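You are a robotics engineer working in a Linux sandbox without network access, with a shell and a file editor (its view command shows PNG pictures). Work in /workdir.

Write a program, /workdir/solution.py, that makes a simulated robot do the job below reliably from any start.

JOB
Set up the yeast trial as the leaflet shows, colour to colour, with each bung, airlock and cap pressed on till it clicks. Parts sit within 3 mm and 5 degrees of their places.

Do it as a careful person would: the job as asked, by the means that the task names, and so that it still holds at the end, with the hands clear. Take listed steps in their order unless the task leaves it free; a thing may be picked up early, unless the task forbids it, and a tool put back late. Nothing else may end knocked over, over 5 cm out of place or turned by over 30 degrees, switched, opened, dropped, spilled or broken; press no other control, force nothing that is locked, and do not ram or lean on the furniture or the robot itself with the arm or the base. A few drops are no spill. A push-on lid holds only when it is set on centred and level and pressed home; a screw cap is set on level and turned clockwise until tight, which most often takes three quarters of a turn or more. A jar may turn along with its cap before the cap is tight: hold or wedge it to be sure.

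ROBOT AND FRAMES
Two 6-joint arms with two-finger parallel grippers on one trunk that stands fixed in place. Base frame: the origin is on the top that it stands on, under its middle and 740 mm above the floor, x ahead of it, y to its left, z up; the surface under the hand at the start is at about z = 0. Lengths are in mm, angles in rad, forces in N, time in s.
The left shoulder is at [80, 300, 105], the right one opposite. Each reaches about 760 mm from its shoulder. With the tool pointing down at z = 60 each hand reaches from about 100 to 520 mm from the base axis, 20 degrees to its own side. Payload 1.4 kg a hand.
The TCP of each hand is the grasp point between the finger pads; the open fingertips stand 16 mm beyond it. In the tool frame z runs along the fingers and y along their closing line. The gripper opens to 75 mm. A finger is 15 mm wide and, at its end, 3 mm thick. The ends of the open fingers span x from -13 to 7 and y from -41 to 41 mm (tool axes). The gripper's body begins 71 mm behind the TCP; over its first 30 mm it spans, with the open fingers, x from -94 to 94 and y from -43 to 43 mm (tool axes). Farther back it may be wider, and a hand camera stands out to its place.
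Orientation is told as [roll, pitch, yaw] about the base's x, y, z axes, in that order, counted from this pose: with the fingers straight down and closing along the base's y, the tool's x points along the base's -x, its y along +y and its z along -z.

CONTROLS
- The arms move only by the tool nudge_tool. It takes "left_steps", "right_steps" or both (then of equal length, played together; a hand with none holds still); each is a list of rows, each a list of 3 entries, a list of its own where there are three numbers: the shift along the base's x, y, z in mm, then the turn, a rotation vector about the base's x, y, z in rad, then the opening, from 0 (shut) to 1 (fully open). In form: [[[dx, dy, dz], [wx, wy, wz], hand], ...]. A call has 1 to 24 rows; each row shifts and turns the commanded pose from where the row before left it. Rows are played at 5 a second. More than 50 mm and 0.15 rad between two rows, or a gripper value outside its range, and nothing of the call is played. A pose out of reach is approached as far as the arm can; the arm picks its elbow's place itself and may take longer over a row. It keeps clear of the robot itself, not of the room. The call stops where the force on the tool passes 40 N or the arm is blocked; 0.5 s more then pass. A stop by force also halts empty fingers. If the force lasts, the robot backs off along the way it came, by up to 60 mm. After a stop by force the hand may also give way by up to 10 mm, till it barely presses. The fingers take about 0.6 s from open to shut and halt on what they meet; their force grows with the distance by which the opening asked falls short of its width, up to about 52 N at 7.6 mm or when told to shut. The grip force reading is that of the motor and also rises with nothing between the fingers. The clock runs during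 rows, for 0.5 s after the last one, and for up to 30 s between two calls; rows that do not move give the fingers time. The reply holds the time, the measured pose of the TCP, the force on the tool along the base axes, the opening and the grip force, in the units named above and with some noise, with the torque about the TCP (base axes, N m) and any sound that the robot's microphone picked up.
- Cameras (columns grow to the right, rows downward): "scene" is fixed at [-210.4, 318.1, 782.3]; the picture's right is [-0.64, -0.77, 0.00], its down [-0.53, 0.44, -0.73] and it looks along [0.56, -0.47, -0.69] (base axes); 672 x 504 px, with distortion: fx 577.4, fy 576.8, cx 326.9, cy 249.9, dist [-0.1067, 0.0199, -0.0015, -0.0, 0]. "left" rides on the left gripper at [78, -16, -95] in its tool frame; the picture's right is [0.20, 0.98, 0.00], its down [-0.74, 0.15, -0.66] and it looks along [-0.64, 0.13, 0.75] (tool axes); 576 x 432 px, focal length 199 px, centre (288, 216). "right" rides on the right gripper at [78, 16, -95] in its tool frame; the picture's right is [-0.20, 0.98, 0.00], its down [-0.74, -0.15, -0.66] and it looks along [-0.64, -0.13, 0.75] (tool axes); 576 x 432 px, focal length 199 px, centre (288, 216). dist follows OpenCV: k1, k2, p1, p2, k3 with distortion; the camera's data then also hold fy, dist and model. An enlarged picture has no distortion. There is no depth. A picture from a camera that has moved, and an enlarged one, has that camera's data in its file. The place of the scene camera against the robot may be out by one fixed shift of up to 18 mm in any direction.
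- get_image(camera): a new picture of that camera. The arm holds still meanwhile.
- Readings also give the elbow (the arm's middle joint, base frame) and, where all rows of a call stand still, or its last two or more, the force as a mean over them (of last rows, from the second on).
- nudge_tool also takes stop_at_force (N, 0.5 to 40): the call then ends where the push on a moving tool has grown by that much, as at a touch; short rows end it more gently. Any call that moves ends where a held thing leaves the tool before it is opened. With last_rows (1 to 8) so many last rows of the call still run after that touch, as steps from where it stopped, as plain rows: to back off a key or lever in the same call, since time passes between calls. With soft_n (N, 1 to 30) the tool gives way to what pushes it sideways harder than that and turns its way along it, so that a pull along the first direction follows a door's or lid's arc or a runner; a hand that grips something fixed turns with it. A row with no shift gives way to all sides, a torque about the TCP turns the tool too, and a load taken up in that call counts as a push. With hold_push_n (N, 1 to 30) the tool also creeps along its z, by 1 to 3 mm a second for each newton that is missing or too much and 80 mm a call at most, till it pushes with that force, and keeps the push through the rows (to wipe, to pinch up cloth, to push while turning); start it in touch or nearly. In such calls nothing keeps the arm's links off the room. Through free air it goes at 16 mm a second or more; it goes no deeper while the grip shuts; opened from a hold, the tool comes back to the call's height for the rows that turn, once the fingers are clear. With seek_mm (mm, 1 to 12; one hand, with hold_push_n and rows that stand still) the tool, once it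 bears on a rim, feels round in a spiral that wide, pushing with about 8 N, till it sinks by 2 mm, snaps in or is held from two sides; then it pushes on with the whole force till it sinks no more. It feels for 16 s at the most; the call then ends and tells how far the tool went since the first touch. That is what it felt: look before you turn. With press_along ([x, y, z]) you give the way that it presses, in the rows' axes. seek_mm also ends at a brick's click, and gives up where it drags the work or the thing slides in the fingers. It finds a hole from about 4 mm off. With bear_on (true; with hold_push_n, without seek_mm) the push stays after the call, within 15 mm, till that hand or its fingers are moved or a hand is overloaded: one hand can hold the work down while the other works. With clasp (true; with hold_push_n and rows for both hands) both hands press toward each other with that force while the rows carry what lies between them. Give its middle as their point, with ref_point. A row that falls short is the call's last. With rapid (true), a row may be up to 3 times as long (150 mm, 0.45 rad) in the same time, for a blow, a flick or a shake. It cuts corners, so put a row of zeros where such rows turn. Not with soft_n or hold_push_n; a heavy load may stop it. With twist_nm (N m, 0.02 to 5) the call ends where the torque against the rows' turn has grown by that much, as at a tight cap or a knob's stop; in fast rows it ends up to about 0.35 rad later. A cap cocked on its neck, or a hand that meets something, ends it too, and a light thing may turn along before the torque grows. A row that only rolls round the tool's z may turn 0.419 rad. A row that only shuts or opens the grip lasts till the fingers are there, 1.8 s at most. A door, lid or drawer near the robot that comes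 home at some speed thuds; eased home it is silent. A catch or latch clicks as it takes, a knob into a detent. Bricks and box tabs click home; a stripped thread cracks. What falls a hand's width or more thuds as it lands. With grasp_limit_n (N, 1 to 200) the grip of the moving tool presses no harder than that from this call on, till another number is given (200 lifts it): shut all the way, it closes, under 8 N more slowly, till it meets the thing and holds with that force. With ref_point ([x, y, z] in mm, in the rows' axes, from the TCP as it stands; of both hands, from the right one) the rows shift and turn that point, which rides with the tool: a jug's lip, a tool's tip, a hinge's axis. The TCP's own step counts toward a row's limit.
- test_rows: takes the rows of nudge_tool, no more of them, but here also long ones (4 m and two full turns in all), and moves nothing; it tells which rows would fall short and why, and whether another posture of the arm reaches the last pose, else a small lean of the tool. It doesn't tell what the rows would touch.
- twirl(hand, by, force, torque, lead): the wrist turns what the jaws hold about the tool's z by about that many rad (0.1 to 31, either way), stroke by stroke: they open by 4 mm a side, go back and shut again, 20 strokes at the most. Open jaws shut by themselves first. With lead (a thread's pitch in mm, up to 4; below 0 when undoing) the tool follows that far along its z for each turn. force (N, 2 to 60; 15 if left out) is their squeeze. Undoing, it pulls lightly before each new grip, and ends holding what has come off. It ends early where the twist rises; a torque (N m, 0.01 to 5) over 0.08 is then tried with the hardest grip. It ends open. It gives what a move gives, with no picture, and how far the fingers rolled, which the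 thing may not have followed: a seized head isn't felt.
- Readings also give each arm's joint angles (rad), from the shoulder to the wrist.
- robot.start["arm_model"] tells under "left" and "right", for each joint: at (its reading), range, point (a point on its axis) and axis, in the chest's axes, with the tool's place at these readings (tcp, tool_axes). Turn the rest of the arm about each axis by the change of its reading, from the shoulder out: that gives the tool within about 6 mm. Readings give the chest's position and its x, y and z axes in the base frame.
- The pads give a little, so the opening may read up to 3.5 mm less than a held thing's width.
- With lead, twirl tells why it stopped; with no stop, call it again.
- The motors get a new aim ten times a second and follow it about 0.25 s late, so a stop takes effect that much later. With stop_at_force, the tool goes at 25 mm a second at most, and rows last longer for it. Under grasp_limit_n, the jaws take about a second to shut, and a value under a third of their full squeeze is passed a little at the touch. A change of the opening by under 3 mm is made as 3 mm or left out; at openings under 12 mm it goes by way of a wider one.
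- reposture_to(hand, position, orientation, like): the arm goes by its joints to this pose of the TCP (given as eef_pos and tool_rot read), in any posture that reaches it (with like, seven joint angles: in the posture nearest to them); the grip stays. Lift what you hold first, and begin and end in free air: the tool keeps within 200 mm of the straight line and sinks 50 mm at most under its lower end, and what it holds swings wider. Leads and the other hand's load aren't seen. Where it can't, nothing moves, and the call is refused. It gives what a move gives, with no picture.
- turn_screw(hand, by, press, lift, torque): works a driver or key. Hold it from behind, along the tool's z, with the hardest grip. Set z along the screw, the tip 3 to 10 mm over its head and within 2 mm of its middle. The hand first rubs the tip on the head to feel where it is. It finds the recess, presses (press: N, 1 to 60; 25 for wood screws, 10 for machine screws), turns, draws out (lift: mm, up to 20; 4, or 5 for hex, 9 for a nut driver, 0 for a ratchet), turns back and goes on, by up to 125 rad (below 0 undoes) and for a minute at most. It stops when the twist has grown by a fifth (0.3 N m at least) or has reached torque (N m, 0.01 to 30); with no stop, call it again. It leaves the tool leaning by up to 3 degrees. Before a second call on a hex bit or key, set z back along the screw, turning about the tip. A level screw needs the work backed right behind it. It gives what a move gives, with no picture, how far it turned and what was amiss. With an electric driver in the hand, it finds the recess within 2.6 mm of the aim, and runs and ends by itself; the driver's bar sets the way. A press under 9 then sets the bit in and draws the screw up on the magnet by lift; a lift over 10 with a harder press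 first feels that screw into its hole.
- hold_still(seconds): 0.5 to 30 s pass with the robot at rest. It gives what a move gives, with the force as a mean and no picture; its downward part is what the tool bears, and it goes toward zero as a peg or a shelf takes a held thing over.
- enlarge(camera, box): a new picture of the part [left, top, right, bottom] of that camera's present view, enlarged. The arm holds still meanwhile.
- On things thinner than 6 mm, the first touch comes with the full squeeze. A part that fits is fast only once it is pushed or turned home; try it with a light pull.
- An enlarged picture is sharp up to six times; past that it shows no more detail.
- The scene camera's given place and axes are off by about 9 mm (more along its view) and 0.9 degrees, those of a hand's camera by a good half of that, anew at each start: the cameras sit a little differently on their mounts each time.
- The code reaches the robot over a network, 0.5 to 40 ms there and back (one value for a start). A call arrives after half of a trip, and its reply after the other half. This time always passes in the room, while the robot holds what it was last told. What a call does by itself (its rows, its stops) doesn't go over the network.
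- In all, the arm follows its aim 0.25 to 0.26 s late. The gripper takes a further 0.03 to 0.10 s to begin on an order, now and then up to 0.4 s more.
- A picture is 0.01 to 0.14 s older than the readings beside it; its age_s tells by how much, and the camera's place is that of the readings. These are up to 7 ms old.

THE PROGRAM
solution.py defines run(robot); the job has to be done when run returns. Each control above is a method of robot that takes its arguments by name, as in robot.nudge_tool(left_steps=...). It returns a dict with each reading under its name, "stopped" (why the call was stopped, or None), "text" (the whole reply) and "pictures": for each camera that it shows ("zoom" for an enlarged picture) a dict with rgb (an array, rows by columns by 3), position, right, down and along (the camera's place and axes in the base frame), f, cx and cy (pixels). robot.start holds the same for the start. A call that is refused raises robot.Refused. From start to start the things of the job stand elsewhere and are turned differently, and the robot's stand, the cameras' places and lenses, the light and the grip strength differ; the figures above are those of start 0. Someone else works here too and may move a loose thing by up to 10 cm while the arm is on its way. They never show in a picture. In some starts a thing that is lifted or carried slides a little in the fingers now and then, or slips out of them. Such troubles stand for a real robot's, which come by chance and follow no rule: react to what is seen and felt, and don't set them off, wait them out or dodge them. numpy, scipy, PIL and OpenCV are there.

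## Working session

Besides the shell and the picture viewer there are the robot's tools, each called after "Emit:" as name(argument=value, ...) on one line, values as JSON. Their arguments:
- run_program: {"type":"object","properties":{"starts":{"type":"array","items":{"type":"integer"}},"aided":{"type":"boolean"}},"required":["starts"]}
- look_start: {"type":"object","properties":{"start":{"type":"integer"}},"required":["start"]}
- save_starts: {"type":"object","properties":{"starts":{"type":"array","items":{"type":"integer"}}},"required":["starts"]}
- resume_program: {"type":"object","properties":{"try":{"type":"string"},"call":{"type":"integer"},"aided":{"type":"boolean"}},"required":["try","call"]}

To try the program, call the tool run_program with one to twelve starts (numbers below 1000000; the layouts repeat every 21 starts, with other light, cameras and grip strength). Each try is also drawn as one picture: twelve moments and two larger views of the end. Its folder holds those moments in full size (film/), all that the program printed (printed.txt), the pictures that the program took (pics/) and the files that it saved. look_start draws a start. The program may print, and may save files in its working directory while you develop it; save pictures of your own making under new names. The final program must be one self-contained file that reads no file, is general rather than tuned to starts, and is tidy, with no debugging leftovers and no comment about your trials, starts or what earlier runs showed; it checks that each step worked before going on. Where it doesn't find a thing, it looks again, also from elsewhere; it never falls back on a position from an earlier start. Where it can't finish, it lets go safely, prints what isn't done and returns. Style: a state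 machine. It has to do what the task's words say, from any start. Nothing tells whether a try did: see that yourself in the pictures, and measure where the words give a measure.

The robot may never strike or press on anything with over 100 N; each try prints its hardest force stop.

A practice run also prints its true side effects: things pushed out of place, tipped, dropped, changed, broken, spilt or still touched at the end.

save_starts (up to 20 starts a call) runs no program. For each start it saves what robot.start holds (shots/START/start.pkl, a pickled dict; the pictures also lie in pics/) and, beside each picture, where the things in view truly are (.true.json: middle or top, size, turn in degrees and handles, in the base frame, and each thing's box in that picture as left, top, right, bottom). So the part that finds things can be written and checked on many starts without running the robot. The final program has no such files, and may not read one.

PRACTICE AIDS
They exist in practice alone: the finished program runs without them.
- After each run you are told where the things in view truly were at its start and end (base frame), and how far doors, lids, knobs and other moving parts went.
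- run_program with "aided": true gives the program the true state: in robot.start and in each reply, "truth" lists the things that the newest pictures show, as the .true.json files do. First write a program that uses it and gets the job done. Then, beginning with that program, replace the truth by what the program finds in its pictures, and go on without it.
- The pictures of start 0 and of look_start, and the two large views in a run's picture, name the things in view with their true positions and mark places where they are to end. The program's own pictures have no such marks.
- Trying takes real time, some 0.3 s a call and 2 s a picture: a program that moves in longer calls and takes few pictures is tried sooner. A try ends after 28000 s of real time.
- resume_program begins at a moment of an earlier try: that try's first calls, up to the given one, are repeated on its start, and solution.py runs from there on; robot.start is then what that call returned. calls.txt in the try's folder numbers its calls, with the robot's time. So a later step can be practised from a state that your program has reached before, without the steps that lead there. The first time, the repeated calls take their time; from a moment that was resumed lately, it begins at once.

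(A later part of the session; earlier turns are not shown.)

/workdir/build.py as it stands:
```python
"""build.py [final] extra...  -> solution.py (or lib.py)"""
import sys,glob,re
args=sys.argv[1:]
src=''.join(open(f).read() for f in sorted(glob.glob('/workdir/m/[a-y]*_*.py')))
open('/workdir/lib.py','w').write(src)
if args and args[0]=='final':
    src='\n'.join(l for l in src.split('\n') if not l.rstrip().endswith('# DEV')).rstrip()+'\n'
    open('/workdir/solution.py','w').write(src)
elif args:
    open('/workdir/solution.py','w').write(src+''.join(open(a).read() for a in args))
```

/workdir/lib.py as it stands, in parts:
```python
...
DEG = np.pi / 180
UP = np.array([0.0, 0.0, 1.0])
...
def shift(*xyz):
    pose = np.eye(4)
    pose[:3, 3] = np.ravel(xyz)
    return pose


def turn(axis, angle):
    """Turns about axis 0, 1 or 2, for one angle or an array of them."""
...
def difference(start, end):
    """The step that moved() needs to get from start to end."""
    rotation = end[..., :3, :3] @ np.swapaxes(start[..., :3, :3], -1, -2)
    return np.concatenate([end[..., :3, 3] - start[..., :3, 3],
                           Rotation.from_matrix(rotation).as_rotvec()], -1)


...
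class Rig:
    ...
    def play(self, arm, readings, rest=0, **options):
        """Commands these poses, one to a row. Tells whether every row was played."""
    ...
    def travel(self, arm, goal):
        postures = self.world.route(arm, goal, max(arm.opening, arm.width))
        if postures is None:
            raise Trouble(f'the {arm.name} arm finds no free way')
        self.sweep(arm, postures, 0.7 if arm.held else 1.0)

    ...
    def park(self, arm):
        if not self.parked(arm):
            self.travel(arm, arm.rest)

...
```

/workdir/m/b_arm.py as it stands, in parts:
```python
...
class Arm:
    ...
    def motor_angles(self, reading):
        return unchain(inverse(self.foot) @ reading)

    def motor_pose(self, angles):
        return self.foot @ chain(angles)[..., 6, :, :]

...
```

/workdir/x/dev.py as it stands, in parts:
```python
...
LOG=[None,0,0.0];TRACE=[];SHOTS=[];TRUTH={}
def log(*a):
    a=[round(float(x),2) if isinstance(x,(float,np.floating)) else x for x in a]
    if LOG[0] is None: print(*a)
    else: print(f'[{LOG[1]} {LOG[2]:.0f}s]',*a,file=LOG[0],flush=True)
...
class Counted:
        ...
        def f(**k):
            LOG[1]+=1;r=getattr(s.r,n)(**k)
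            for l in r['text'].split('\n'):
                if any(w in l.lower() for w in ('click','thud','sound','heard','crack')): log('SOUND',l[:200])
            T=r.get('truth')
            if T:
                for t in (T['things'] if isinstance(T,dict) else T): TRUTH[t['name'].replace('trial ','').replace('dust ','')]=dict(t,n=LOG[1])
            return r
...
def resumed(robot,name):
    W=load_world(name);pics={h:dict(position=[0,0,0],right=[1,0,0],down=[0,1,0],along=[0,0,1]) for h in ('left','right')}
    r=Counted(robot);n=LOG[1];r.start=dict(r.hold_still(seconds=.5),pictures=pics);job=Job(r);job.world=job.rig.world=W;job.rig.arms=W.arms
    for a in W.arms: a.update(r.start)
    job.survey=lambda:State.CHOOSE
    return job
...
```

Emit:
resume_program(try="016_start1", call=234, aided=true)

```text
start 1: the program ran to its end; ended at 854 s after 364 calls; force stops 3, the hardest at 43 N; side effects: none; picture: runs/023_start1/film.png
truly, at the start (base frame, mm): red trial bottle middle [516.0, 386.0, 64.0], turned -146.0 degrees; yellow trial bottle middle [497.0, 33.0, 64.0], turned -107.0 degrees; blue trial bottle middle [170.0, 42.0, 64.0], turned 61.0 degrees; red bung middle [423.0, 197.0, 14.0], turned -18.0 degrees; red airlock middle [379.0, -209.0, 17.0], turned -94.0 degrees; red dust cap middle [217.0, -69.0, 8.0], turned 32.0 degrees; yellow bung middle [320.0, 320.0, 14.0], turned 117.0 degrees; yellow airlock middle [226.0, -321.0, 17.0], turned 173.0 degrees; yellow dust cap middle [492.0, -137.0, 8.0], turned -133.0 degrees; blue bung middle [241.0, 343.0, 14.0], turned 56.0 degrees; blue airlock middle [372.0, -285.0, 17.0], turned -60.0 degrees; blue dust cap middle [578.0, -441.0, 8.0], turned -72.0 degrees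; airlock stand middle [450.0, -290.0, 14.0], turned -90.0 degrees; leaflet middle [650.0, -23.0, 133.0], turned -90.0 degrees
truly, at the end (base frame, mm): yellow trial bottle middle [400.0, 6.0, 68.0], turned -104.0 degrees; blue trial bottle middle [370.0, -96.0, 72.0], turned 26.0 degrees; red airlock middle [379.0, -209.0, 17.0], turned -94.0 degrees; yellow bung middle [467.0, 6.0, 86.0], turned 105.0 degrees; yellow airlock middle [226.0, -321.0, 17.0], turned 173.0 degrees; yellow dust cap middle [492.0, -137.0, 8.0], turned -133.0 degrees; blue bung middle [370.0, -96.0, 143.0], turned -64.0 degrees; blue airlock middle [372.0, -285.0, 17.0], turned -60.0 degrees; blue dust cap middle [578.0, -441.0, 8.0], turned -72.0 degrees
home 3 snaps 0 troubles 2 calls 598 t 854.0
```

```bash
cd /workdir; cat > lg <<'E'
#!/bin/bash
# lg RUN from to [exclude]
awk -F'[[ ]' -v a=${2:-0} -v b=${3:-99999} '/^\[/{n=$2} n>=a && n<=b' runs/$1*/log.txt | grep -Ev "${4:-settle}" | cut -c1-${5:-190}
E
chmod +x lg; ./lg 023 0 420 'settle|measure.*bottle'
```

```text
[235 0s] SURVEY 
[235 0s] CHOOSE 
[235 0s]    move red bung left seat 4.29 tilt 20.0 [-13.3  21.4  10.4  46.6 -14.6  43.7]
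[235 0s] APPROACH red bung
[238 336s]    measure red bung 0.92 [436.7 195.5  14. ] lean 0.2 d [ 0.8 -1.2  0. ] T0:[423.0, 197.0, 14.0] tilt 0 yaw -18.0
[240 337s]    measure red bung 0.93 [436.8 195.2  13.9] lean 0.1 d [ 0.2 -0.3 -0.1] T0:[423.0, 197.0, 14.0] tilt 0 yaw -18.0
[240 337s] GRIP red bung
[242 341s]    grip 35.0 7.7 [-0.8  0.7  0.4]
[244 342s]    measure red bung 0.68 [435.  203.1  65.6] lean 0.2 d [ 1.2 -0.  -0.5] T0:[421.0, 204.0, 66.0] tilt 0 yaw -18.0
[244 342s] CARRY red bung
[244 342s]    stance 3.37 [-32.8  14.   -7.2  65.4   1.3  -3.8]
[245 346s] LINE_UP red bung
[247 347s]    measure red bung 0.86 [378.4  97.  164. ] lean 0.4 d [-1.2  0.9  1.1] T0:[366.0, 97.0, 163.0] tilt 0 yaw 12.0
[248 347s]    line [-2.6  0.2 27.1] 0.42 T0:[366.0, 97.0, 163.0] tilt 0 yaw 12.0
[250 348s]    line [-2.5  2.8 26. ] 0.57 T0:[366.0, 99.0, 162.0] tilt 0 yaw 12.0
[252 349s]    line [-1.5  1.8 21.3] 0.82 T0:[367.0, 98.0, 157.0] tilt 1 yaw 12.0
[254 350s]    measure red bung 0.85 [381.4  96.5 155.3] lean 0.4 d [-0.  -0.2 -0.1] T0:[369.0, 97.0, 155.0] tilt 0 yaw 12.0
[255 350s]    line [ 0.4  0.3 18.9] 0.57 T0:[369.0, 97.0, 155.0] tilt 0 yaw 12.0
[257 352s]    line [ 0.7 -0.1 17.1] 0.56 T0:[369.0, 96.0, 153.0] tilt 0 yaw 12.0
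[259 352s]    line [ 0.7 -0.  16.6] 0.63 T0:[369.0, 96.0, 153.0] tilt 0 yaw 12.0
[261 353s]    line [-0.6 -0.6 16. ] 0.8 T0:[368.0, 96.0, 152.0] tilt 1 yaw 12.0
[263 354s]    line [-1.4 -0.4 14.9] 0.99 T0:[367.0, 96.0, 151.0] tilt 1 yaw 12.0
[265 355s]    line [-0.2  0.7 14.9] 0.93 T0:[368.0, 97.0, 151.0] tilt 1 yaw 12.0
[265 355s] INSERT red bung
[266 356s]    in [0.5 0.9 1.2] [0.8 0.5 0.3] F [ 1.4 -1.   1.5] w 37.1 T0:[369.0, 97.0, 147.0] tilt 1 yaw 12.0 T0:[369.0, 96.0, 72.0] tilt 0 yaw 173.0
[267 357s]    in [ 0.3 -0.4 -0.5] [0.9 0.5 0.2] F [ 1.8 -0.4  1.2] w 37.1 T0:[369.0, 96.0, 143.0] tilt 1 yaw 12.0 T0:[369.0, 96.0, 72.0] tilt 0 yaw 173.0
[267 357s] RELEASE red bung
[269 360s] CHECK red bung
[270 360s]    measure red bung 0.87 [381.4  96.4 135.8] lean 0.1 d [ 0.3 -0.1 -7.1] T0:[369.0, 96.0, 136.0] tilt 0 yaw 12.0
[271 360s]    check [ 0.7 -0.1 -0.9] 0.28 False
[271 360s] PRESS red bung
[271 360s]    stance 2.91 [-32.3  15.2 -12.2  69.3   0.4  -3.4]
[277 367s]    push 6 off [-0.4  0.7 -0.4] [-0.   0.4 -0.2] F [-2.2  1.8  4.7] w 18.2 T0:[369.0, 96.0, 136.0] tilt 0 yaw 12.0 T0:[369.0, 96.0, 72.0] tilt 0 yaw 173.0
[278 367s]    push 10 off [-0.3  1.2 -0.8] [ 0.1  0.3 -0.1] F [ 0.  -0.2 11. ] w 18.2 T0:[369.0, 96.0, 136.0] tilt 0 yaw 12.0 T0:[369.0, 96.0, 72.0] tilt 0 yaw 173.0
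[279 368s]    push 14 off [-0.8  0.3 -1.5] [ 0.1  0.4 -0.3] F [-0.9  0.3 16.3] w 18.2 T0:[369.0, 96.0, 136.0] tilt 0 yaw 12.0 T0:[369.0, 96.0, 72.0] tilt 0 yaw 173.0
[280 369s]    push 18 off [-0.6  0.7 -1.9] [ 0.1  0.3 -0.2] F [-1.2  0.6 19.5] w 18.2 T0:[369.0, 96.0, 136.0] tilt 0 yaw 12.0 T0:[369.0, 96.0, 72.0] tilt 0 yaw 173.0
[281 370s]    push 22 off [-0.3  0.9 -3. ] [ 0.3  0.7 -0.2] F [-4.3  2.1 21.3] w 18.2 T0:[369.0, 96.0, 136.0] tilt 0 yaw 12.0 T0:[369.0, 96.0, 72.0] tilt 0 yaw 173.0
[282 370s]    push 26 off [-1.2  0.7 -6.7] [ 0.7  1.1 -0.3] F [-1.4  1.7 24.7] w 18.2 T0:[369.0, 96.0, 136.0] tilt 0 yaw 12.0 T0:[369.0, 96.0, 72.0] tilt 0 yaw 173.0
[283 371s]    push 30 off [-1.2  0.9 -8.8] [ 0.6  0.9 -0.3] F [-3.6  2.5 32.5] w 18.2 T0:[369.0, 96.0, 136.0] tilt 0 yaw 12.0 T0:[369.0, 96.0, 72.0] tilt 0 yaw 173.0
[284 373s] STOP stopped in row 2 (left hand): the force on the tool passed its limit at 40 N (the readings are from after the stop); the commanded pose is now the measured one ['stops so far
[284 373s]    push 34 off [-0.3  0.1 -1.6] [-0.3 -0.4 -0.3] F [-3.8  2.  15. ] w 18.2 T0:[369.0, 96.0, 136.0] tilt 0 yaw 12.0 T0:[369.0, 96.0, 72.0] tilt 0 yaw 173.0
[286 375s] CHECK red bung
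[287 375s]    measure red bung 0.91 [382.2  95.9 136.1] lean 0.1 d [ 0.8 -0.5  0.3] T0:[369.0, 96.0, 136.0] tilt 0 yaw 12.0
[288 375s]    check [ 1.3  0.4 -1.1] 0.36 False
[288 375s] PRESS red bung
[288 375s]    stance 2.92 [-32.4  15.3 -12.4  69.4   0.4  -3.5]
[294 381s]    push 6 off [-0.6 -0.5 -0.3] [-0.1 -0.2  0.2] F [0.9 0.3 7. ] w 18.2 T0:[369.0, 96.0, 136.0] tilt 0 yaw 12.0 T0:[369.0, 96.0, 72.0] tilt 0 yaw 173.0
[295 382s]    push 10 off [-0.5 -0.8 -1.1] [0.  0.  0.1] F [-1.2  1.9  7.3] w 18.2 T0:[369.0, 96.0, 136.0] tilt 0 yaw 12.0 T0:[369.0, 96.0, 72.0] tilt 0 yaw 173.0
[296 382s]    push 14 off [-0.3 -0.8 -1.9] [0.1 0.1 0.1] F [-2.   1.7 12.4] w 18.2 T0:[369.0, 96.0, 136.0] tilt 0 yaw 12.0 T0:[369.0, 96.0, 72.0] tilt 0 yaw 173.0
[297 383s]    push 18 off [-0.3 -0.7 -2.3] [0.1 0.1 0.1] F [-2.8  0.9 14.9] w 18.2 T0:[369.0, 96.0, 136.0] tilt 0 yaw 12.0 T0:[369.0, 96.0, 72.0] tilt 0 yaw 173.0
[298 384s]    push 22 off [-0.2 -0.7 -3. ] [0.  0.  0.1] F [-2.9  2.5 21.5] w 18.2 T0:[369.0, 96.0, 136.0] tilt 0 yaw 12.0 T0:[369.0, 96.0, 72.0] tilt 0 yaw 173.0
[299 384s]    push 26 off [-0.3 -0.  -5.3] [0.1 0.2 0.1] F [-2.4  1.3 24. ] w 18.2 T0:[369.0, 96.0, 136.0] tilt 0 yaw 12.0 T0:[369.0, 96.0, 72.0] tilt 0 yaw 173.0
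[300 385s]    push 30 off [-1.  -0.2 -8.4] [0.3 0.4 0.1] F [-2.9  1.1 25. ] w 18.2 T0:[369.0, 96.0, 136.0] tilt 0 yaw 12.0 T0:[369.0, 96.0, 72.0] tilt 0 yaw 173.0
[301 386s]    push 34 off [-0.4  0.2 -9.7] [0.3 0.5 0.2] F [-2.7  1.2 36.2] w 18.2 T0:[370.0, 96.0, 136.0] tilt 0 yaw 12.0 T0:[369.0, 96.0, 72.0] tilt 0 yaw 173.0
[302 387s] STOP stopped in row 1 (left hand): the force on the tool passed its limit at 42 N (the readings are from after the stop); the commanded pose is now the measured one ['stops so far
[302 387s]    push 38 off [ 0.  -0.3 -1.9] [-0.9 -1.   0.2] F [-3.1  1.  15.2] w 18.2 T0:[370.0, 95.0, 136.0] tilt 0 yaw 12.0 T0:[369.0, 96.0, 72.0] tilt 0 yaw 173.0
[304 389s] CHECK red bung
[305 389s]    measure red bung 0.9 [382.6  95.7 136.1] lean 0.1 d [ 0.4 -0.2  0. ] T0:[370.0, 96.0, 136.0] tilt 0 yaw 12.0
[306 389s]    check [ 1.7  0.5 -0.7] 0.28 False
[306 389s] PRESS red bung
[306 389s]    stance 2.9 [-32.4  15.3 -12.4  69.4   0.4  -3.5]
[312 395s]    push 6 off [-0.6  0.4 -0.6] [-0.2 -0.1  0. ] F [-0.2 -0.5  5.8] w 18.2 T0:[370.0, 96.0, 136.0] tilt 0 yaw 12.0 T0:[369.0, 96.0, 72.0] tilt 0 yaw 173.0
[313 396s]    push 10 off [-0.6  0.1 -1.1] [-0.1 -0.  -0.1] F [-3.   2.5  7. ] w 18.2 T0:[370.0, 96.0, 136.0] tilt 0 yaw 12.0 T0:[369.0, 96.0, 72.0] tilt 0 yaw 173.0
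[314 397s]    push 14 off [-0.4  0.4 -1.5] [ 0.1  0.1 -0. ] F [-3.2  2.1 12.4] w 18.2 T0:[370.0, 96.0, 136.0] tilt 0 yaw 12.0 T0:[369.0, 96.0, 72.0] tilt 0 yaw 173.0
[315 398s]    push 18 off [-0.3  0.2 -2.6] [ 0.1  0.3 -0. ] F [-2.   1.3 18.8] w 18.2 T0:[370.0, 95.0, 136.0] tilt 0 yaw 12.0 T0:[369.0, 96.0, 72.0] tilt 0 yaw 173.0
[316 398s]    push 22 off [-0.   0.3 -2.9] [0.2 0.5 0.1] F [-4.2  1.8 20.7] w 18.2 T0:[370.0, 95.0, 136.0] tilt 0 yaw 12.0 T0:[369.0, 96.0, 72.0] tilt 0 yaw 173.0
[317 399s]    push 26 off [-0.4  0.4 -5.3] [0.3 0.6 0. ] F [-2.3  1.  23.8] w 18.2 T0:[370.0, 96.0, 136.0] tilt 0 yaw 12.0 T0:[369.0, 96.0, 72.0] tilt 0 yaw 173.0
[318 400s]    push 30 off [-0.8  0.9 -8.5] [0.4 0.7 0. ] F [-2.9  1.4 28.3] w 18.2 T0:[370.0, 95.0, 136.0] tilt 0 yaw 12.0 T0:[369.0, 96.0, 72.0] tilt 0 yaw 173.0
[319 401s]    push 34 off [-0.3  1.  -9.8] [0.3 0.8 0. ] F [-5.3  2.  36.9] w 18.2 T0:[370.0, 95.0, 136.0] tilt 0 yaw 12.0 T0:[370.0, 96.0, 72.0] tilt 0 yaw 173.0
[320 402s] STOP stopped in row 2 (left hand): the force on the tool passed its limit at 43 N (the readings are from after the stop); the commanded pose is now the measured one ['stops so far
[320 402s]    push 38 off [ 0.2  0.8 -1.9] [-0.6 -0.6  0.1] F [-2.4  1.8 14.5] w 18.2 T0:[370.0, 95.0, 136.0] tilt 0 yaw 12.0 T0:[370.0, 96.0, 72.0] tilt 0 yaw 173.0
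[322 404s] CHECK red bung
[323 404s]    measure red bung 0.88 [382.2  96.5 135.9] lean 0.3 d [-0.4  0.8 -0.3] T0:[370.0, 95.0, 136.0] tilt 0 yaw 12.0
[324 404s]    check [ 0.6  0.3 -1.1] 0.44 False
[324 404s] CHOOSE red bung
[324 404s]    move yellow bung left seat 4.32 tilt 20.0 [  7.3  -2.8  39.   42.5 -14.5  44.5]
[324 404s] APPROACH yellow bung
[327 411s]    measure yellow bung 0.91 [333.6 319.7  14.9] lean 0.3 d [ 1.  -1.   0.9] T0:[320.0, 320.0, 14.0] tilt 0 yaw 117.0
[329 413s]    measure yellow bung 0.86 [334.  319.8  13.9] lean 0.2 d [ 0.4  0.1 -1. ] T0:[320.0, 320.0, 14.0] tilt 0 yaw 117.0
[329 413s] GRIP yellow bung
[333 418s]    grip 33.2 5.6 [ 1.1  0.2 -0. ]
[335 420s]    measure yellow bung 0.76 [325.1 324.8  64.3] lean 1.2 d [-0.2 -0.5  0.4] T0:[311.0, 325.0, 64.0] tilt 1 yaw 119.0
[335 420s] CARRY yellow bung
[335 420s]    stance 3.55 [-42.7  27.6 -26.   69.9   0.2  -4.1]
[336 425s] LINE_UP yellow bung
[338 427s]    measure yellow bung 0.83 [379.8   3.4 162.7] lean 0.1 d [-0.4  0.1  0.4] T0:[367.0, 3.0, 162.0] tilt 0 yaw 118.0
[339 427s]    line [-1.3  1.2 25.4] 0.13 T0:[367.0, 3.0, 162.0] tilt 0 yaw 118.0
[341 428s]    line [-0.5  0.4 26.6] 0.06 T0:[367.0, 3.0, 163.0] tilt 0 yaw 118.0
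[343 429s]    line [-2.5  2.3 21.4] 0.76 T0:[366.0, 4.0, 158.0] tilt 1 yaw 118.0
[345 430s]    measure yellow bung 0.83 [381.    2.7 156. ] lean 0.5 d [-0.1  0.2 -0.1] T0:[368.0, 2.0, 156.0] tilt 1 yaw 118.0
[346 430s]    line [-0.4  0.4 19.4] 0.6 T0:[368.0, 2.0, 156.0] tilt 1 yaw 118.0
[348 431s]    line [ 0.1 -0.5 17.9] 0.62 T0:[369.0, 1.0, 154.0] tilt 1 yaw 118.0
[348 431s] INSERT yellow bung
[349 433s]    in [ 1.  -0.9 -2.6] [0.7 0.6 0.4] F [ 3.6 -1.   1.6] w 35.0 T0:[370.0, 0.0, 143.0] tilt 2 yaw 117.0 T0:[371.0, 0.0, 72.0] tilt 0 yaw -153.0
[350 434s]    in [ 1.  -0.5  0.1] [0.6 0.5 0.3] F [-0.9  0.3 -4.3] w 35.0 T0:[370.0, 1.0, 143.0] tilt 3 yaw 117.0 T0:[371.0, 1.0, 72.0] tilt 0 yaw -153.0
[350 434s] RELEASE yellow bung
[351 435s] TROUBLE the left arm cannot reach there
[351 435s] RECOVER yellow bung
[351 435s] CHOOSE yellow bung
[351 435s]    move blue bung left seat 4.98 tilt 30.0 [ -1.7 -17.4  51.7  53.8  29.7 -81.5]
[351 435s] APPROACH blue bung
[355 448s]    measure blue bung 0.93 [254.  344.9  14.8] lean 0.2 d [0.  1.1 0.5] T0:[241.0, 343.0, 14.0] tilt 0 yaw 56.0
[357 449s]    measure blue bung 0.91 [254.4 344.6  14.5] lean 0.1 d [ 0.4 -0.4 -0.3] T0:[241.0, 343.0, 14.0] tilt 0 yaw 56.0
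[357 449s] GRIP blue bung
[361 454s]    grip 33.6 7.0 [ 0.5 -0.3  0.5]
[363 456s]    measure blue bung 0.8 [250.8 332.8  63.5] lean 0.5 d [-0.1 -0.2  0.2] T0:[238.0, 331.0, 63.0] tilt 0 yaw 57.0
[363 456s] CARRY blue bung
[363 456s]    stance 4.3 [-49.6  37.  -38.8  64.   -6.6   7. ]
[365 465s] LINE_UP blue bung
[372 470s]    measure blue bung 0.91 [379.3 -96.8 159.9] lean 0.5 d [-1.2 -0.3  0.1] T0:[367.0, -97.0, 159.0] tilt 1 yaw -84.0
[373 470s]    line [-1.5 -1.1 22.5] 0.71 T0:[367.0, -97.0, 159.0] tilt 1 yaw -84.0
[375 471s]    line [-0.1  1.6 20.1] 1.12 T0:[368.0, -95.0, 157.0] tilt 1 yaw -83.0
[377 472s]    line [ 2.1 -1.1 25.5] 0.14 T0:[370.0, -97.0, 162.0] tilt 0 yaw -83.0
[379 474s]    measure blue bung 0.9 [377.5 -92.3 151.2] lean 1.5 d [ 0.2 -0.3  0.1] T0:[366.0, -92.0, 150.0] tilt 2 yaw -83.0
[380 474s]    line [-3.   4.3 13.4] 1.76 T0:[366.0, -92.0, 150.0] tilt 2 yaw -83.0
[382 475s]    line [ 1.9 -1.2 17.3] 0.56 T0:[370.0, -97.0, 154.0] tilt 0 yaw -83.0
[384 476s]    line [-1.   0.8 10.9] 1.78 T0:[367.0, -95.0, 148.0] tilt 3 yaw -83.0
[386 477s]    line [-1.2 -0.6 13.8] 1.37 T0:[368.0, -97.0, 151.0] tilt 2 yaw -83.0
[388 478s]    line [ 0.6 -2.2 17. ] 0.74 T0:[369.0, -98.0, 154.0] tilt 2 yaw -83.0
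[390 479s]    line [-1.   1.2 11.9] 1.62 T0:[368.0, -95.0, 148.0] tilt 2 yaw -83.0
[392 480s]    line [ 0.5 -0.4 15.2] 0.97 T0:[369.0, -96.0, 152.0] tilt 2 yaw -83.0
[392 480s] INSERT blue bung
[393 481s]    in [-0.2  0.5  0.7] [ 0.9  0.7 -0.1] F [ 2.  -0.5  6.9] w 35.0 T0:[368.0, -95.0, 148.0] tilt 4 yaw -82.0 T0:[370.0, -96.0, 72.0] tilt 0 yaw 30.0
[394 482s]    in [0.7 0.3 2.1] [ 0.6  0.4 -0. ] F [ 1.3 -1.7  7.6] w 35.0 T0:[369.0, -95.0, 146.0] tilt 5 yaw -82.0 T0:[370.0, -96.0, 72.0] tilt 0 yaw 30.0
[394 482s] RELEASE blue bung
[396 485s] CHECK blue bung
[397 485s]    measure blue bung 0.88 [380.6 -94.4 145.9] lean 5.6 d [-1.2  2.4  2.9] T0:[369.0, -95.0, 146.0] tilt 5 yaw -80.0
[398 485s]    check [-2.2  1.3  9.1] 5.71 False
[398 485s] PRESS blue bung
[398 485s]    stance 3.63 [-45.8  30.  -29.9  56.8 -21.7  26. ]
[404 492s]    push 6 off [ 1.1 -1.2 -2.6] [-0.1 -0.  -0.2] F [ 2.3 -2.8  3.5] w 17.8 T0:[369.0, -96.0, 143.0] tilt 7 yaw -72.0 T0:[370.0, -96.0, 72.0] tilt 0 yaw 30.0
[405 492s]    push 10 off [ 2.7 -4.4 -4.1] [-1.1 -0.7 -0.3] F [ 2.  -2.2  4.9] w 17.8 T0:[370.0, -97.0, 143.0] tilt 5 yaw -60.0 T0:[370.0, -96.0, 72.0] tilt 0 yaw 30.0
[406 494s]    push 14 off [ 3.7 -7.3 -5.2] [-2.1 -1.2 -0.5] F [ 1.8 -2.6  8.7] w 17.8 T0:[370.0, -97.0, 143.0] tilt 5 yaw -60.0 T0:[370.0, -96.0, 72.0] tilt 0 yaw 30.0
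[407 495s]    push 18 off [ 2.  -7.3 -6.5] [-2.9 -1.  -1.1] F [ 0.2 -1.7  6.5] w 17.8 T0:[370.0, -97.0, 143.0] tilt 6 yaw -60.0 T0:[370.0, -96.0, 72.0] tilt 0 yaw 30.0
[408 497s]    push 22 off [ 3.7 -8.4 -7.9] [-3.9 -1.7 -1.3] F [ 2.5 -2.9  8.5] w 18.2 T0:[367.0, -95.0, 143.0] tilt 6 yaw -60.0 T0:[369.0, -95.0, 73.0] tilt 1 yaw 30.0
[409 500s]    push 26 off [  1.2  -7.8 -10.4] [-4.7 -1.6 -1.8] F [ 2.3 -5.5  8.5] w 18.2 T0:[367.0, -89.0, 144.0] tilt 3 yaw -60.0 T0:[369.0, -92.0, 73.0] tilt 4 yaw 30.0
[410 502s]    push 30 off [  0.7  -5.5 -11.8] [-5.2 -1.7 -2.3] F [ 1.3 -3.7 11.2] w 18.5 T0:[367.0, -86.0, 144.0] tilt 2 yaw -60.0 T0:[368.0, -91.0, 74.0] tilt 5 yaw 29.0
[411 505s]    push 34 off [  2.   -7.4 -13.4] [-6.2 -2.  -2.7] F [ 1.  -7.  12.4] w 18.5 T0:[368.0, -88.0, 144.0] tilt 4 yaw -60.0 T0:[369.0, -91.0, 74.0] tilt 4 yaw 30.0
[412 508s]    push 38 off [  1.7  -6.4 -14.6] [-6.9 -2.3 -3. ] F [ 1.  -6.9 15.2] w 18.5 T0:[368.0, -87.0, 144.0] tilt 3 yaw -60.0 T0:[369.0, -91.0, 74.0] tilt 5 yaw 30.0
[413 511s]    push 42 off [  2.   -4.8 -16.3] [-7.4 -2.6 -3.2] F [ 1.7 -7.7 14.9] w 18.5 T0:[368.0, -85.0, 144.0] tilt 3 yaw -59.0 T0:[369.0, -91.0, 74.0] tilt 6 yaw 30.0
[415 513s] CHECK blue bung
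[416 513s]    measure blue bung 0.91 [381.7 -94.6 142.7] lean 1.5 d [ 1.6 -1.5 -3.2] T0:[371.0, -95.0, 143.0] tilt 2 yaw -60.0
[417 513s]    check [-0.  -0.1  6. ] 1.35 False
[417 513s] PRESS blue bung
[417 513s]    stance 3.69 [-44.4  34.  -36.2  63.5 -27.9  36.6]
```

```bash
cd /workdir; cat > x/e4.py <<'E'


def run(robot):
    LOG[0]=open('log.txt','w');job=resumed(robot,open('/workdir/resume.txt').read().strip());g=job.rig;W=job.world;a=job.arm=W.arms[0]
    np.set_printoptions(precision=2,suppress=True,linewidth=220,floatmode='fixed',sign=' ');R=np.random.default_rng(0)
    try:
        g.park(W.arms[1])
        for q in ([-33,13,-6,65,2,-4],[-49.6,37,-38.8,64,-6.6,7],[-20,-8,15,30,10,-15],[-50,22,-20,30,0,0]):
            q=np.array(q)*DEG;T=a.motor_pose(q);T[2,3]=max(T[2,3],175);g.travel(a,a.motor_angles(T))
            for mm in (1.5,3,8):
                E=[]
                for rep in range(9):
                    o=np.r_[R.uniform(-1.5,1.5,2),0];e=[];h=0
                    for to in (20,2,-6):
                        n=2 if to>h else int(np.ceil((h-to)/mm))
                        g.play(a,[shift(o+z*UP)@T for z in np.linspace(h,to,n+1)[1:]]);h=to
                        d=difference(a.aim,a.reading)[:3];e.append(turn(2,-q[0])[:3,:3]@d)
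                    E.append(e)
                E=np.array(E)[1:];log(q/DEG,mm,'mean',E[:,1].mean(0),'sd',E[:,1].std(0),'| then mean',(E[:,2]-E[:,1]).mean(0),'sd',(E[:,2]-E[:,1]).std(0),'abs sd',E[:,2].std(0))
    except Exception: log(traceback.format_exc())
    pickle.dump(TRACE,open('trace.pkl','wb'))
E
python3 build.py x/dev.py x/e4.py
```

```text
(no output)
```

Emit:
resume_program(try="016_start1", call=234, aided=false)

```text
start 1: the program ran to its end; ended at 779 s after 329 calls; force stops 0; side effects: none; picture: runs/024_start1/film.png
truly, at the start (base frame, mm): red trial bottle middle [516.0, 386.0, 64.0], turned -146.0 degrees; yellow trial bottle middle [497.0, 33.0, 64.0], turned -107.0 degrees; blue trial bottle middle [170.0, 42.0, 64.0], turned 61.0 degrees; red bung middle [423.0, 197.0, 14.0], turned -18.0 degrees; red airlock middle [379.0, -209.0, 17.0], turned -94.0 degrees; red dust cap middle [217.0, -69.0, 8.0], turned 32.0 degrees; yellow bung middle [320.0, 320.0, 14.0], turned 117.0 degrees; yellow airlock middle [226.0, -321.0, 17.0], turned 173.0 degrees; yellow dust cap middle [492.0, -137.0, 8.0], turned -133.0 degrees; blue bung middle [241.0, 343.0, 14.0], turned 56.0 degrees; blue airlock middle [372.0, -285.0, 17.0], turned -60.0 degrees; blue dust cap middle [578.0, -441.0, 8.0], turned -72.0 degrees; airlock stand middle [450.0, -290.0, 14.0], turned -90.0 degrees; leaflet middle [650.0, -23.0, 133.0], turned -90.0 degrees
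truly, at the end (base frame, mm): red trial bottle middle [369.0, 96.0, 72.0], turned 173.0 degrees; yellow trial bottle middle [368.0, 2.0, 72.0], turned -137.0 degrees; blue trial bottle middle [369.0, -96.0, 72.0], turned 32.0 degrees; red bung middle [423.0, 197.0, 14.0], turned -18.0 degrees; red airlock middle [379.0, -209.0, 17.0], turned -94.0 degrees; red dust cap middle [217.0, -69.0, 8.0], turned 32.0 degrees; yellow bung middle [320.0, 320.0, 14.0], turned 117.0 degrees; yellow airlock middle [226.0, -321.0, 17.0], turned 173.0 degrees; yellow dust cap middle [492.0, -137.0, 8.0], turned -133.0 degrees; blue bung middle [241.0, 343.0, 14.0], turned 56.0 degrees; blue airlock middle [372.0, -285.0, 17.0], turned -60.0 degrees; blue dust cap middle [578.0, -441.0, 8.0], turned -72.0 degrees; airlock stand middle [450.0, -290.0, 14.0], turned -90.0 degrees; leaflet middle [650.0, -23.0, 133.0], turned -90.0 degrees
```

```bash
cd /workdir; cat runs/024_start1/log.txt
```

```text
[263 384s] [-33.00  13.00  -6.00  65.00   2.00  -4.00] 1.5 mean [-1.86 -2.51  0.26] sd [ 0.41  0.27  0.51] | then mean [-0.12 -0.09  0.22] sd [ 0.49  0.30  0.30] abs sd [ 0.37  0.34  0.57]
[290 418s] [-33.00  13.00  -6.00  65.00   2.00  -4.00] 3 mean [-2.21 -2.30  0.58] sd [ 0.46  0.50  0.66] | then mean [ 0.12 -0.13 -0.15] sd [ 0.63  0.46  0.45] abs sd [ 0.31  0.59  0.54]
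[317 443s] [-33.00  13.00  -6.00  65.00   2.00  -4.00] 8 mean [-2.68 -2.37  0.07] sd [ 0.51  0.41  0.56] | then mean [-0.49  0.04  0.00] sd [ 0.73  0.15  0.47] abs sd [ 0.49  0.32  0.51]
[345 496s] [-49.60  37.00 -38.80  64.00  -6.60   7.00] 1.5 mean [-1.75 -0.95 -0.69] sd [ 0.37  0.37  0.87] | then mean [ 0.36 -0.08  0.04] sd [ 0.48  0.38  0.82] abs sd [ 0.42  0.43  0.69]
[372 530s] [-49.60  37.00 -38.80  64.00  -6.60   7.00] 3 mean [-2.95 -1.10 -2.25] sd [ 0.40  0.38  1.05] | then mean [ 0.09 -0.22  0.00] sd [ 0.71  0.57  0.41] abs sd [ 0.73  0.32  1.05]
[399 555s] [-49.60  37.00 -38.80  64.00  -6.60   7.00] 8 mean [-4.37 -1.06 -3.57] sd [ 0.61  0.43  0.52] | then mean [ 0.25 -0.05  0.20] sd [ 0.56  0.43  0.34] abs sd [ 0.78  0.57  0.62]
[427 608s] [-20.00  -8.00  15.00  30.00  10.00 -15.00] 1.5 mean [-3.34 -1.95 -1.80] sd [ 0.24  0.33  0.64] | then mean [-0.06  0.12  0.40] sd [ 0.48  0.79  0.55] abs sd [ 0.29  0.60  0.77]
[454 642s] [-20.00  -8.00  15.00  30.00  10.00 -15.00] 3 mean [-3.73 -1.11 -1.23] sd [ 0.35  0.47  0.42] | then mean [-0.17 -0.44 -0.22] sd [ 0.66  0.55  0.67] abs sd [ 0.47  0.38  0.66]
[481 667s] [-20.00  -8.00  15.00  30.00  10.00 -15.00] 8 mean [-3.76 -1.60 -1.99] sd [ 0.34  0.61  0.81] | then mean [-0.32 -0.22 -0.30] sd [ 0.33  0.47  0.63] abs sd [ 0.40  0.55  0.56]
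[509 720s] [-50.00  22.00 -20.00  30.00   0.00   0.00] 1.5 mean [-2.13 -1.16 -2.55] sd [ 0.31  0.23  0.26] | then mean [ 0.19  0.05  0.39] sd [ 0.42  0.38  0.66] abs sd [ 0.36  0.42  0.82]
[536 754s] [-50.00  22.00 -20.00  30.00   0.00   0.00] 3 mean [-2.27 -0.99 -2.41] sd [ 0.39  0.44  0.65] | then mean [ 0.09 -0.30  0.28] sd [ 0.56  0.39  0.65] abs sd [ 0.35  0.56  0.71]
[563 779s] [-50.00  22.00 -20.00  30.00   0.00   0.00] 8 mean [-2.43 -1.48 -3.46] sd [ 0.41  0.27  0.37] | then mean [-0.66  0.40 -0.19] sd [ 0.59  0.47  0.48] abs sd [ 0.55  0.34  0.60]
```

```bash
cd /workdir; ./lg 023 417 600 'settle|push|line ' 150; sed -n 345,362p runs/023_start1/calls.txt | cut -c1-150; ls runs/023_start1/film
```

```text
[417 513s]    measure blue bottle 0.62 [381.4 -94.9  72.8] lean 0.1 d [ 0.3  0.7 -0.1] T0:[370.0, -96.0, 72.0] tilt 0 yaw 30.0
[417 513s]    check [-0.  -0.1  6. ] 1.35 False
[417 513s] PRESS blue bung
[417 513s]    stance 3.69 [-44.4  34.  -36.2  63.5 -27.9  36.6]
[436 543s] CHECK blue bung
[437 543s]    measure blue bung 0.91 [381.8 -95.  142.6] lean 0.8 d [ 0.2 -0.  -0.2] T0:[370.0, -95.0, 143.0] tilt 1 yaw -61.0
[438 543s]    measure blue bottle 0.51 [381.8 -95.1  72.7] lean 0.2 d [ 0.3 -0.2 -0. ] T0:[370.0, -95.0, 72.0] tilt 0 yaw 29.0
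[438 543s]    check [-0.3 -0.1  5.8] 0.8 False
[438 543s] PRESS blue bung
[438 543s]    stance 3.69 [-44.3  34.2 -36.4  63.6 -27.9  36.6]
[457 571s] CHECK blue bung
[458 571s]    measure blue bung 0.91 [381.8 -96.1 142.7] lean 0.1 d [ 0.1 -1.2  0.1] T0:[370.0, -96.0, 143.0] tilt 0 yaw -64.0
[459 571s]    measure blue bottle 0.51 [381.3 -95.8  72.7] lean 0.2 d [-0.5 -0.7 -0. ] T0:[370.0, -96.0, 72.0] tilt 0 yaw 26.0
[459 571s]    check [ 0.6 -0.3  6. ] 0.17 False
[459 571s] CHOOSE blue bung
[459 571s]    move yellow bung left seat 5.18 tilt 30.0 [-41.6  17.4 -10.9  55.7  -4.7   5.9]
[459 571s] APPROACH yellow bung
[462 582s]    measure yellow bung 0.91 [382.5   1.4 143.7] lean 2.4 d [ 1.  -1.6  1.2] T0:[369.0, 1.0, 143.0] tilt 2 yaw 117.0
[464 584s]    measure yellow bung 0.88 [382.3   0.4 144.2] lean 2.6 d [-0.1 -1.1  0.5] T0:[369.0, 1.0, 143.0] tilt 2 yaw 117.0
[464 584s] GRIP yellow bung
[468 590s]    grip 36.4 10.6 [ 1.9 -1.3  0.4]
[470 591s]    measure yellow bung 0.92 [377.    4.7 190.5] lean 0.9 d [-1.2  1.2 -0.3] T0:[365.0, 5.0, 190.0] tilt 1 yaw 117.0
[470 591s] CARRY yellow bung
[470 591s]    stance 3.87 [-46.6  20.2 -13.9  60.2  17.6 -33.8]
[471 594s] LINE_UP yellow bung
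[473 596s]    measure yellow bung 0.88 [383.9   3.1 173.3] lean 5.5 d [-0.1  0.6  9.1] T0:[371.0, 0.0, 173.0] tilt 5 yaw 148.0
[474 596s]    measure yellow bottle 0.23 [374.8   6.7  69.5] lean 0.5 d [-6.8  4.  -3. ] T0:[366.0, 4.0, 103.0] tilt 5 yaw -122.0
[481 601s]    measure yellow bung 0.83 [382.8   2.2 170. ] lean 3.6 d [-0.8  0.2  4.7] T0:[372.0, -1.0, 173.0] tilt 3 yaw 148.0
[482 601s]    measure yellow bottle 0.22 [381.5   6.7  74. ] lean 0.4 d [-0.   4.1  1.5] T0:[367.0, 3.0, 103.0] tilt 6 yaw -122.0
[484 602s]    measure yellow bung 0.79 [380.8   2.9 171.1] lean 0.7 d [-1.1  0.1  6.7] T0:[372.0, -1.0, 172.0] tilt 3 yaw 148.0
[485 602s]    measure yellow bottle 0.21 [380.7  -2.2  70.3] lean 0.1 d [-1.2 -4.5 -2.2] T0:[367.0, 3.0, 103.0] tilt 6 yaw -122.0
[487 604s]    measure yellow bottle 0.23 [381.7   5.7  72.1] lean 0.3 d [-0.5  3.1 -0.4] T0:[368.0, 3.0, 103.0] tilt 6 yaw -122.0
[489 605s]    measure yellow bottle 0.21 [382.2  -0.2  75.6] lean 0.3 d [ 0.6 -2.6  3.1] T0:[371.0, 2.0, 103.0] tilt 9 yaw -123.0
[491 607s]    measure yellow bung 0.77 [381.8   1.9 149.3] lean 1.9 d [-3.2 -0.3 -4.7] T0:[382.0, 0.0, 168.0] tilt 8 yaw 147.0
[492 607s]    measure yellow bottle 0.24 [383.5   2.5  71.9] lean 0.2 d [ 1.5  0.4 -0.6] T0:[370.0, 1.0, 100.0] tilt 11 yaw -122.0
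[492 607s] INSERT yellow bung
[493 608s]    in [ 1.5 -0.3  1.9] [ 1.6 -1.7  2.2] F [ 4.5 -0.3 16.7] w 34.6 T0:[383.0, 0.0, 168.0] tilt 8 yaw 147.0 T0:[370.0, 1.0, 100.0] tilt 11 ya
[494 609s]    in [ 2.5 -0.2  2.9] [ 1.6 -2.4  2.5] F [ 3.8  0.9 17. ] w 34.6 T0:[385.0, 0.0, 167.0] tilt 8 yaw 147.0 T0:[371.0, 1.0, 99.0] tilt 12 yaw
[494 609s] RELEASE yellow bung
[496 612s] CHECK yellow bung
[497 612s]    measure yellow bung 0.77 [379.1   1.2 148.5] lean 7.8 d [-4.6 -1.4  6.1] T0:[467.0, 6.0, 86.0] tilt 75 yaw 105.0
[498 612s]    measure yellow bottle 0.23 [377.1   5.5  72.2] lean 0.2 d [-4.7  3.4 -0.3] T0:[400.0, 6.0, 68.0] tilt 75 yaw -104.0
[498 612s]    check [-3.2 -3.5 12.1] 7.87 False
[498 612s] CHOOSE yellow bung
[498 612s]    move yellow bung left seat 5.66 tilt 40.0 [-48.4  22.1 -19.4  66.6  22.9 -45. ]
[498 612s] APPROACH yellow bung
[501 621s]    measure yellow bung 0.35 [381.1   4.4 151.2] lean 6.1 d [2.3 3.3 2.7] T0:[467.0, 6.0, 86.0] tilt 75 yaw 105.0
[503 622s]    measure yellow bung 0.44 [376.5   3.9 153.8] lean 6.3 d [-4.5 -0.9  2.6] T0:[467.0, 6.0, 86.0] tilt 75 yaw 105.0
[503 622s] GRIP yellow bung
[507 630s]    grip 0.0 16.3 [-0.7  0.8 -0.5]
[507 630s] TROUBLE the fingers missed the yellow bung
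[507 630s] RECOVER yellow bung
[508 631s] CHOOSE yellow bung
[508 631s] SEARCH yellow bung
[523 662s] yellow True []
[523 662s] yellow False [('bung', 484.0, 6.0, 87.0, 0.45), ('bung', 251.0, -311.0, 18.0, 0.46)]
[549 725s] yellow True []
[549 725s] yellow False [('bung', 483.0, 6.0, 88.0, 0.44)]
[596 836s] yellow True []
[596 836s] yellow False [('bung', 482.0, 7.0, 88.0, 0.43)]
[596 836s] CHOOSE yellow bung
[596 836s] FINISH yellow bung
345 430.1 s enlarge
346 430.3 s enlarge
347 431.4 s nudge_tool
348 431.4 s enlarge
349 432.8 s nudge_tool
350 433.6 s nudge_tool
351 435.2 s nudge_tool
352 445.9 s nudge_tool
353 446.8 s nudge_tool
354 447.6 s nudge_tool
355 447.6 s enlarge
356 448.9 s nudge_tool
357 448.9 s enlarge
358 450.5 s nudge_tool
359 451.2 s nudge_tool
360 451.9 s nudge_tool
361 454.5 s nudge_tool
362 456.2 s nudge_tool
00_330s.png
01_367s.png
02_386s.png
03_433s.png
04_481s.png
05_508s.png
06_563s.png
07_594s.png
08_668s.png
09_750s.png
10_793s.png
11_854s.png
```

View /workdir/runs/023_start1/film.png

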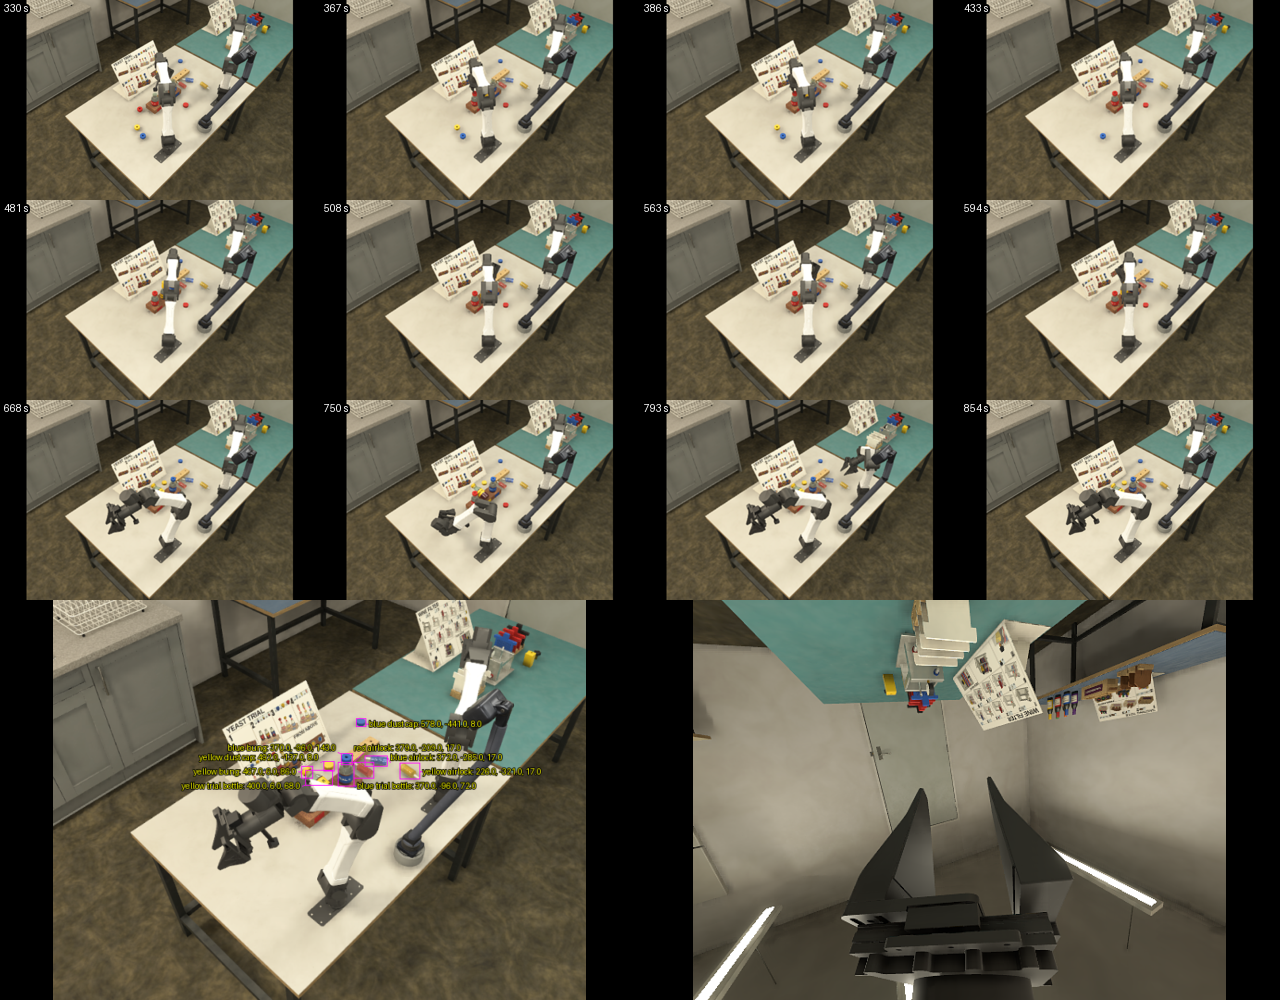

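```bash
cd /workdir; cat tmp/q6.py tmp/dv.py; cat > tmp/sh.py <<'E'
import sys,glob,cv2,numpy as np
run=sys.argv[1];ims=[]
for n in sys.argv[2:]:
    if '-' in n and n[0].isdigit():
        a,b=map(int,n.split(':')[0].split('-'));k=n.split(':')[1] if ':' in n else ''
        fs=[f for f in sorted(glob.glob(f'/workdir/runs/{run}*/fits/*{k}.jpg')) if a<=int(f.split('/')[-1][:4])<=b]
    else: fs=glob.glob(f'/workdir/runs/{run}*/fits/{int(n):04d}*.jpg')
    ims+=[cv2.resize(cv2.imread(f),(340,255)) for f in fs]
ims=ims[:16];c=min(4,len(ims));ims+=[0*ims[0]]*(-len(ims)%c)
cv2.imwrite('/workdir/tmp/a.png',np.vstack([np.hstack(ims[i:i+c]) for i in range(0,len(ims),c)]))
E
./py tmp/sh.py 023 470 473 474 491 497 498 501 503
```

```text
from dv import *
W,F=fitfile(sys.argv[1],'*');ims=[];want=[int(a) for a in sys.argv[2:]]
for d,t,V in F:
    if d['n'] in want:
        v=V[-1];v.arm.held=t if d['held'] else d['load'] and Thing(*d['load'])
        if v.arm.held: v.arm.grasp=inverse(v.arm.held.pose)@d['tool']
        im=wire(t,v,d['pose'],432);cv2.putText(im,str(d['n']),(2,12),0,.5,(255,255,255));ims.append(im)
sheet(ims,3)
from lib import *
exec(open('x/dev.py').read())
import glob,json,sys
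def load(run):
    d=pickle.load(open(run+'/survey.pkl','rb'));arms=[Arm(h,d['start']) for h in ('left','right')]
    return d,arms,[cooked(r,arms) for r in d['views']]
def truth(s):
    T={}
    for f in glob.glob(f'shots/{s%21}/pics/*.true.json'):
        for t in json.load(open(f))['things']: T[t['name'].replace('trial ','').replace('dust ','')]=t
    return T
def sheet(ims,cols,f='tmp/a.png'):
    ims=list(ims);ims+=[ims[0]*0]*(-len(ims)%cols);cv2.imwrite(f,np.vstack([np.hstack(ims[i:i+cols]) for i in range(0,len(ims),cols)]))
import lib
for _n in ('log','trace','shot','tr','ctr'): setattr(lib,_n,globals()[_n])
def fitfile(run,pat,state=None):
    W=load_world(state or open('resume.txt').read().strip());out=[]
    for f in sorted(glob.glob(f'runs/{run}/fits/{pat}.pkl')):
        d=pickle.load(open(f,'rb'));t=Thing(d['kind'],d['colour'],d['prior']);V=[cooked(r,W.arms) for r in d['views']]
        d['n']=int(f.split('/')[-1][:4]);d['tool']=V[0].arm.tool();out.append((d,t,V))
    return W,out
def setup(d,t,V):
    v=V[-1];v.arm.held=t if d['held'] else (d.get('load') and Thing(*d['load'])) or None
    v.arm.angles=v.arm.motor_angles(v.reading)
    B=[Thing(*b) for b in d['blockers']] if 'blockers' in d else [v.arm.held] if v.arm.held and not d['held'] else []
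    sp=(IN_HAND,d['tool'][:3,:3]) if d['held'] else (IN_STACK,np.eye(3)) if t.pose[2,3]>5 and lean(t.pose)<.3 else (AT_REST,np.eye(3))
    return v,sp,B
```

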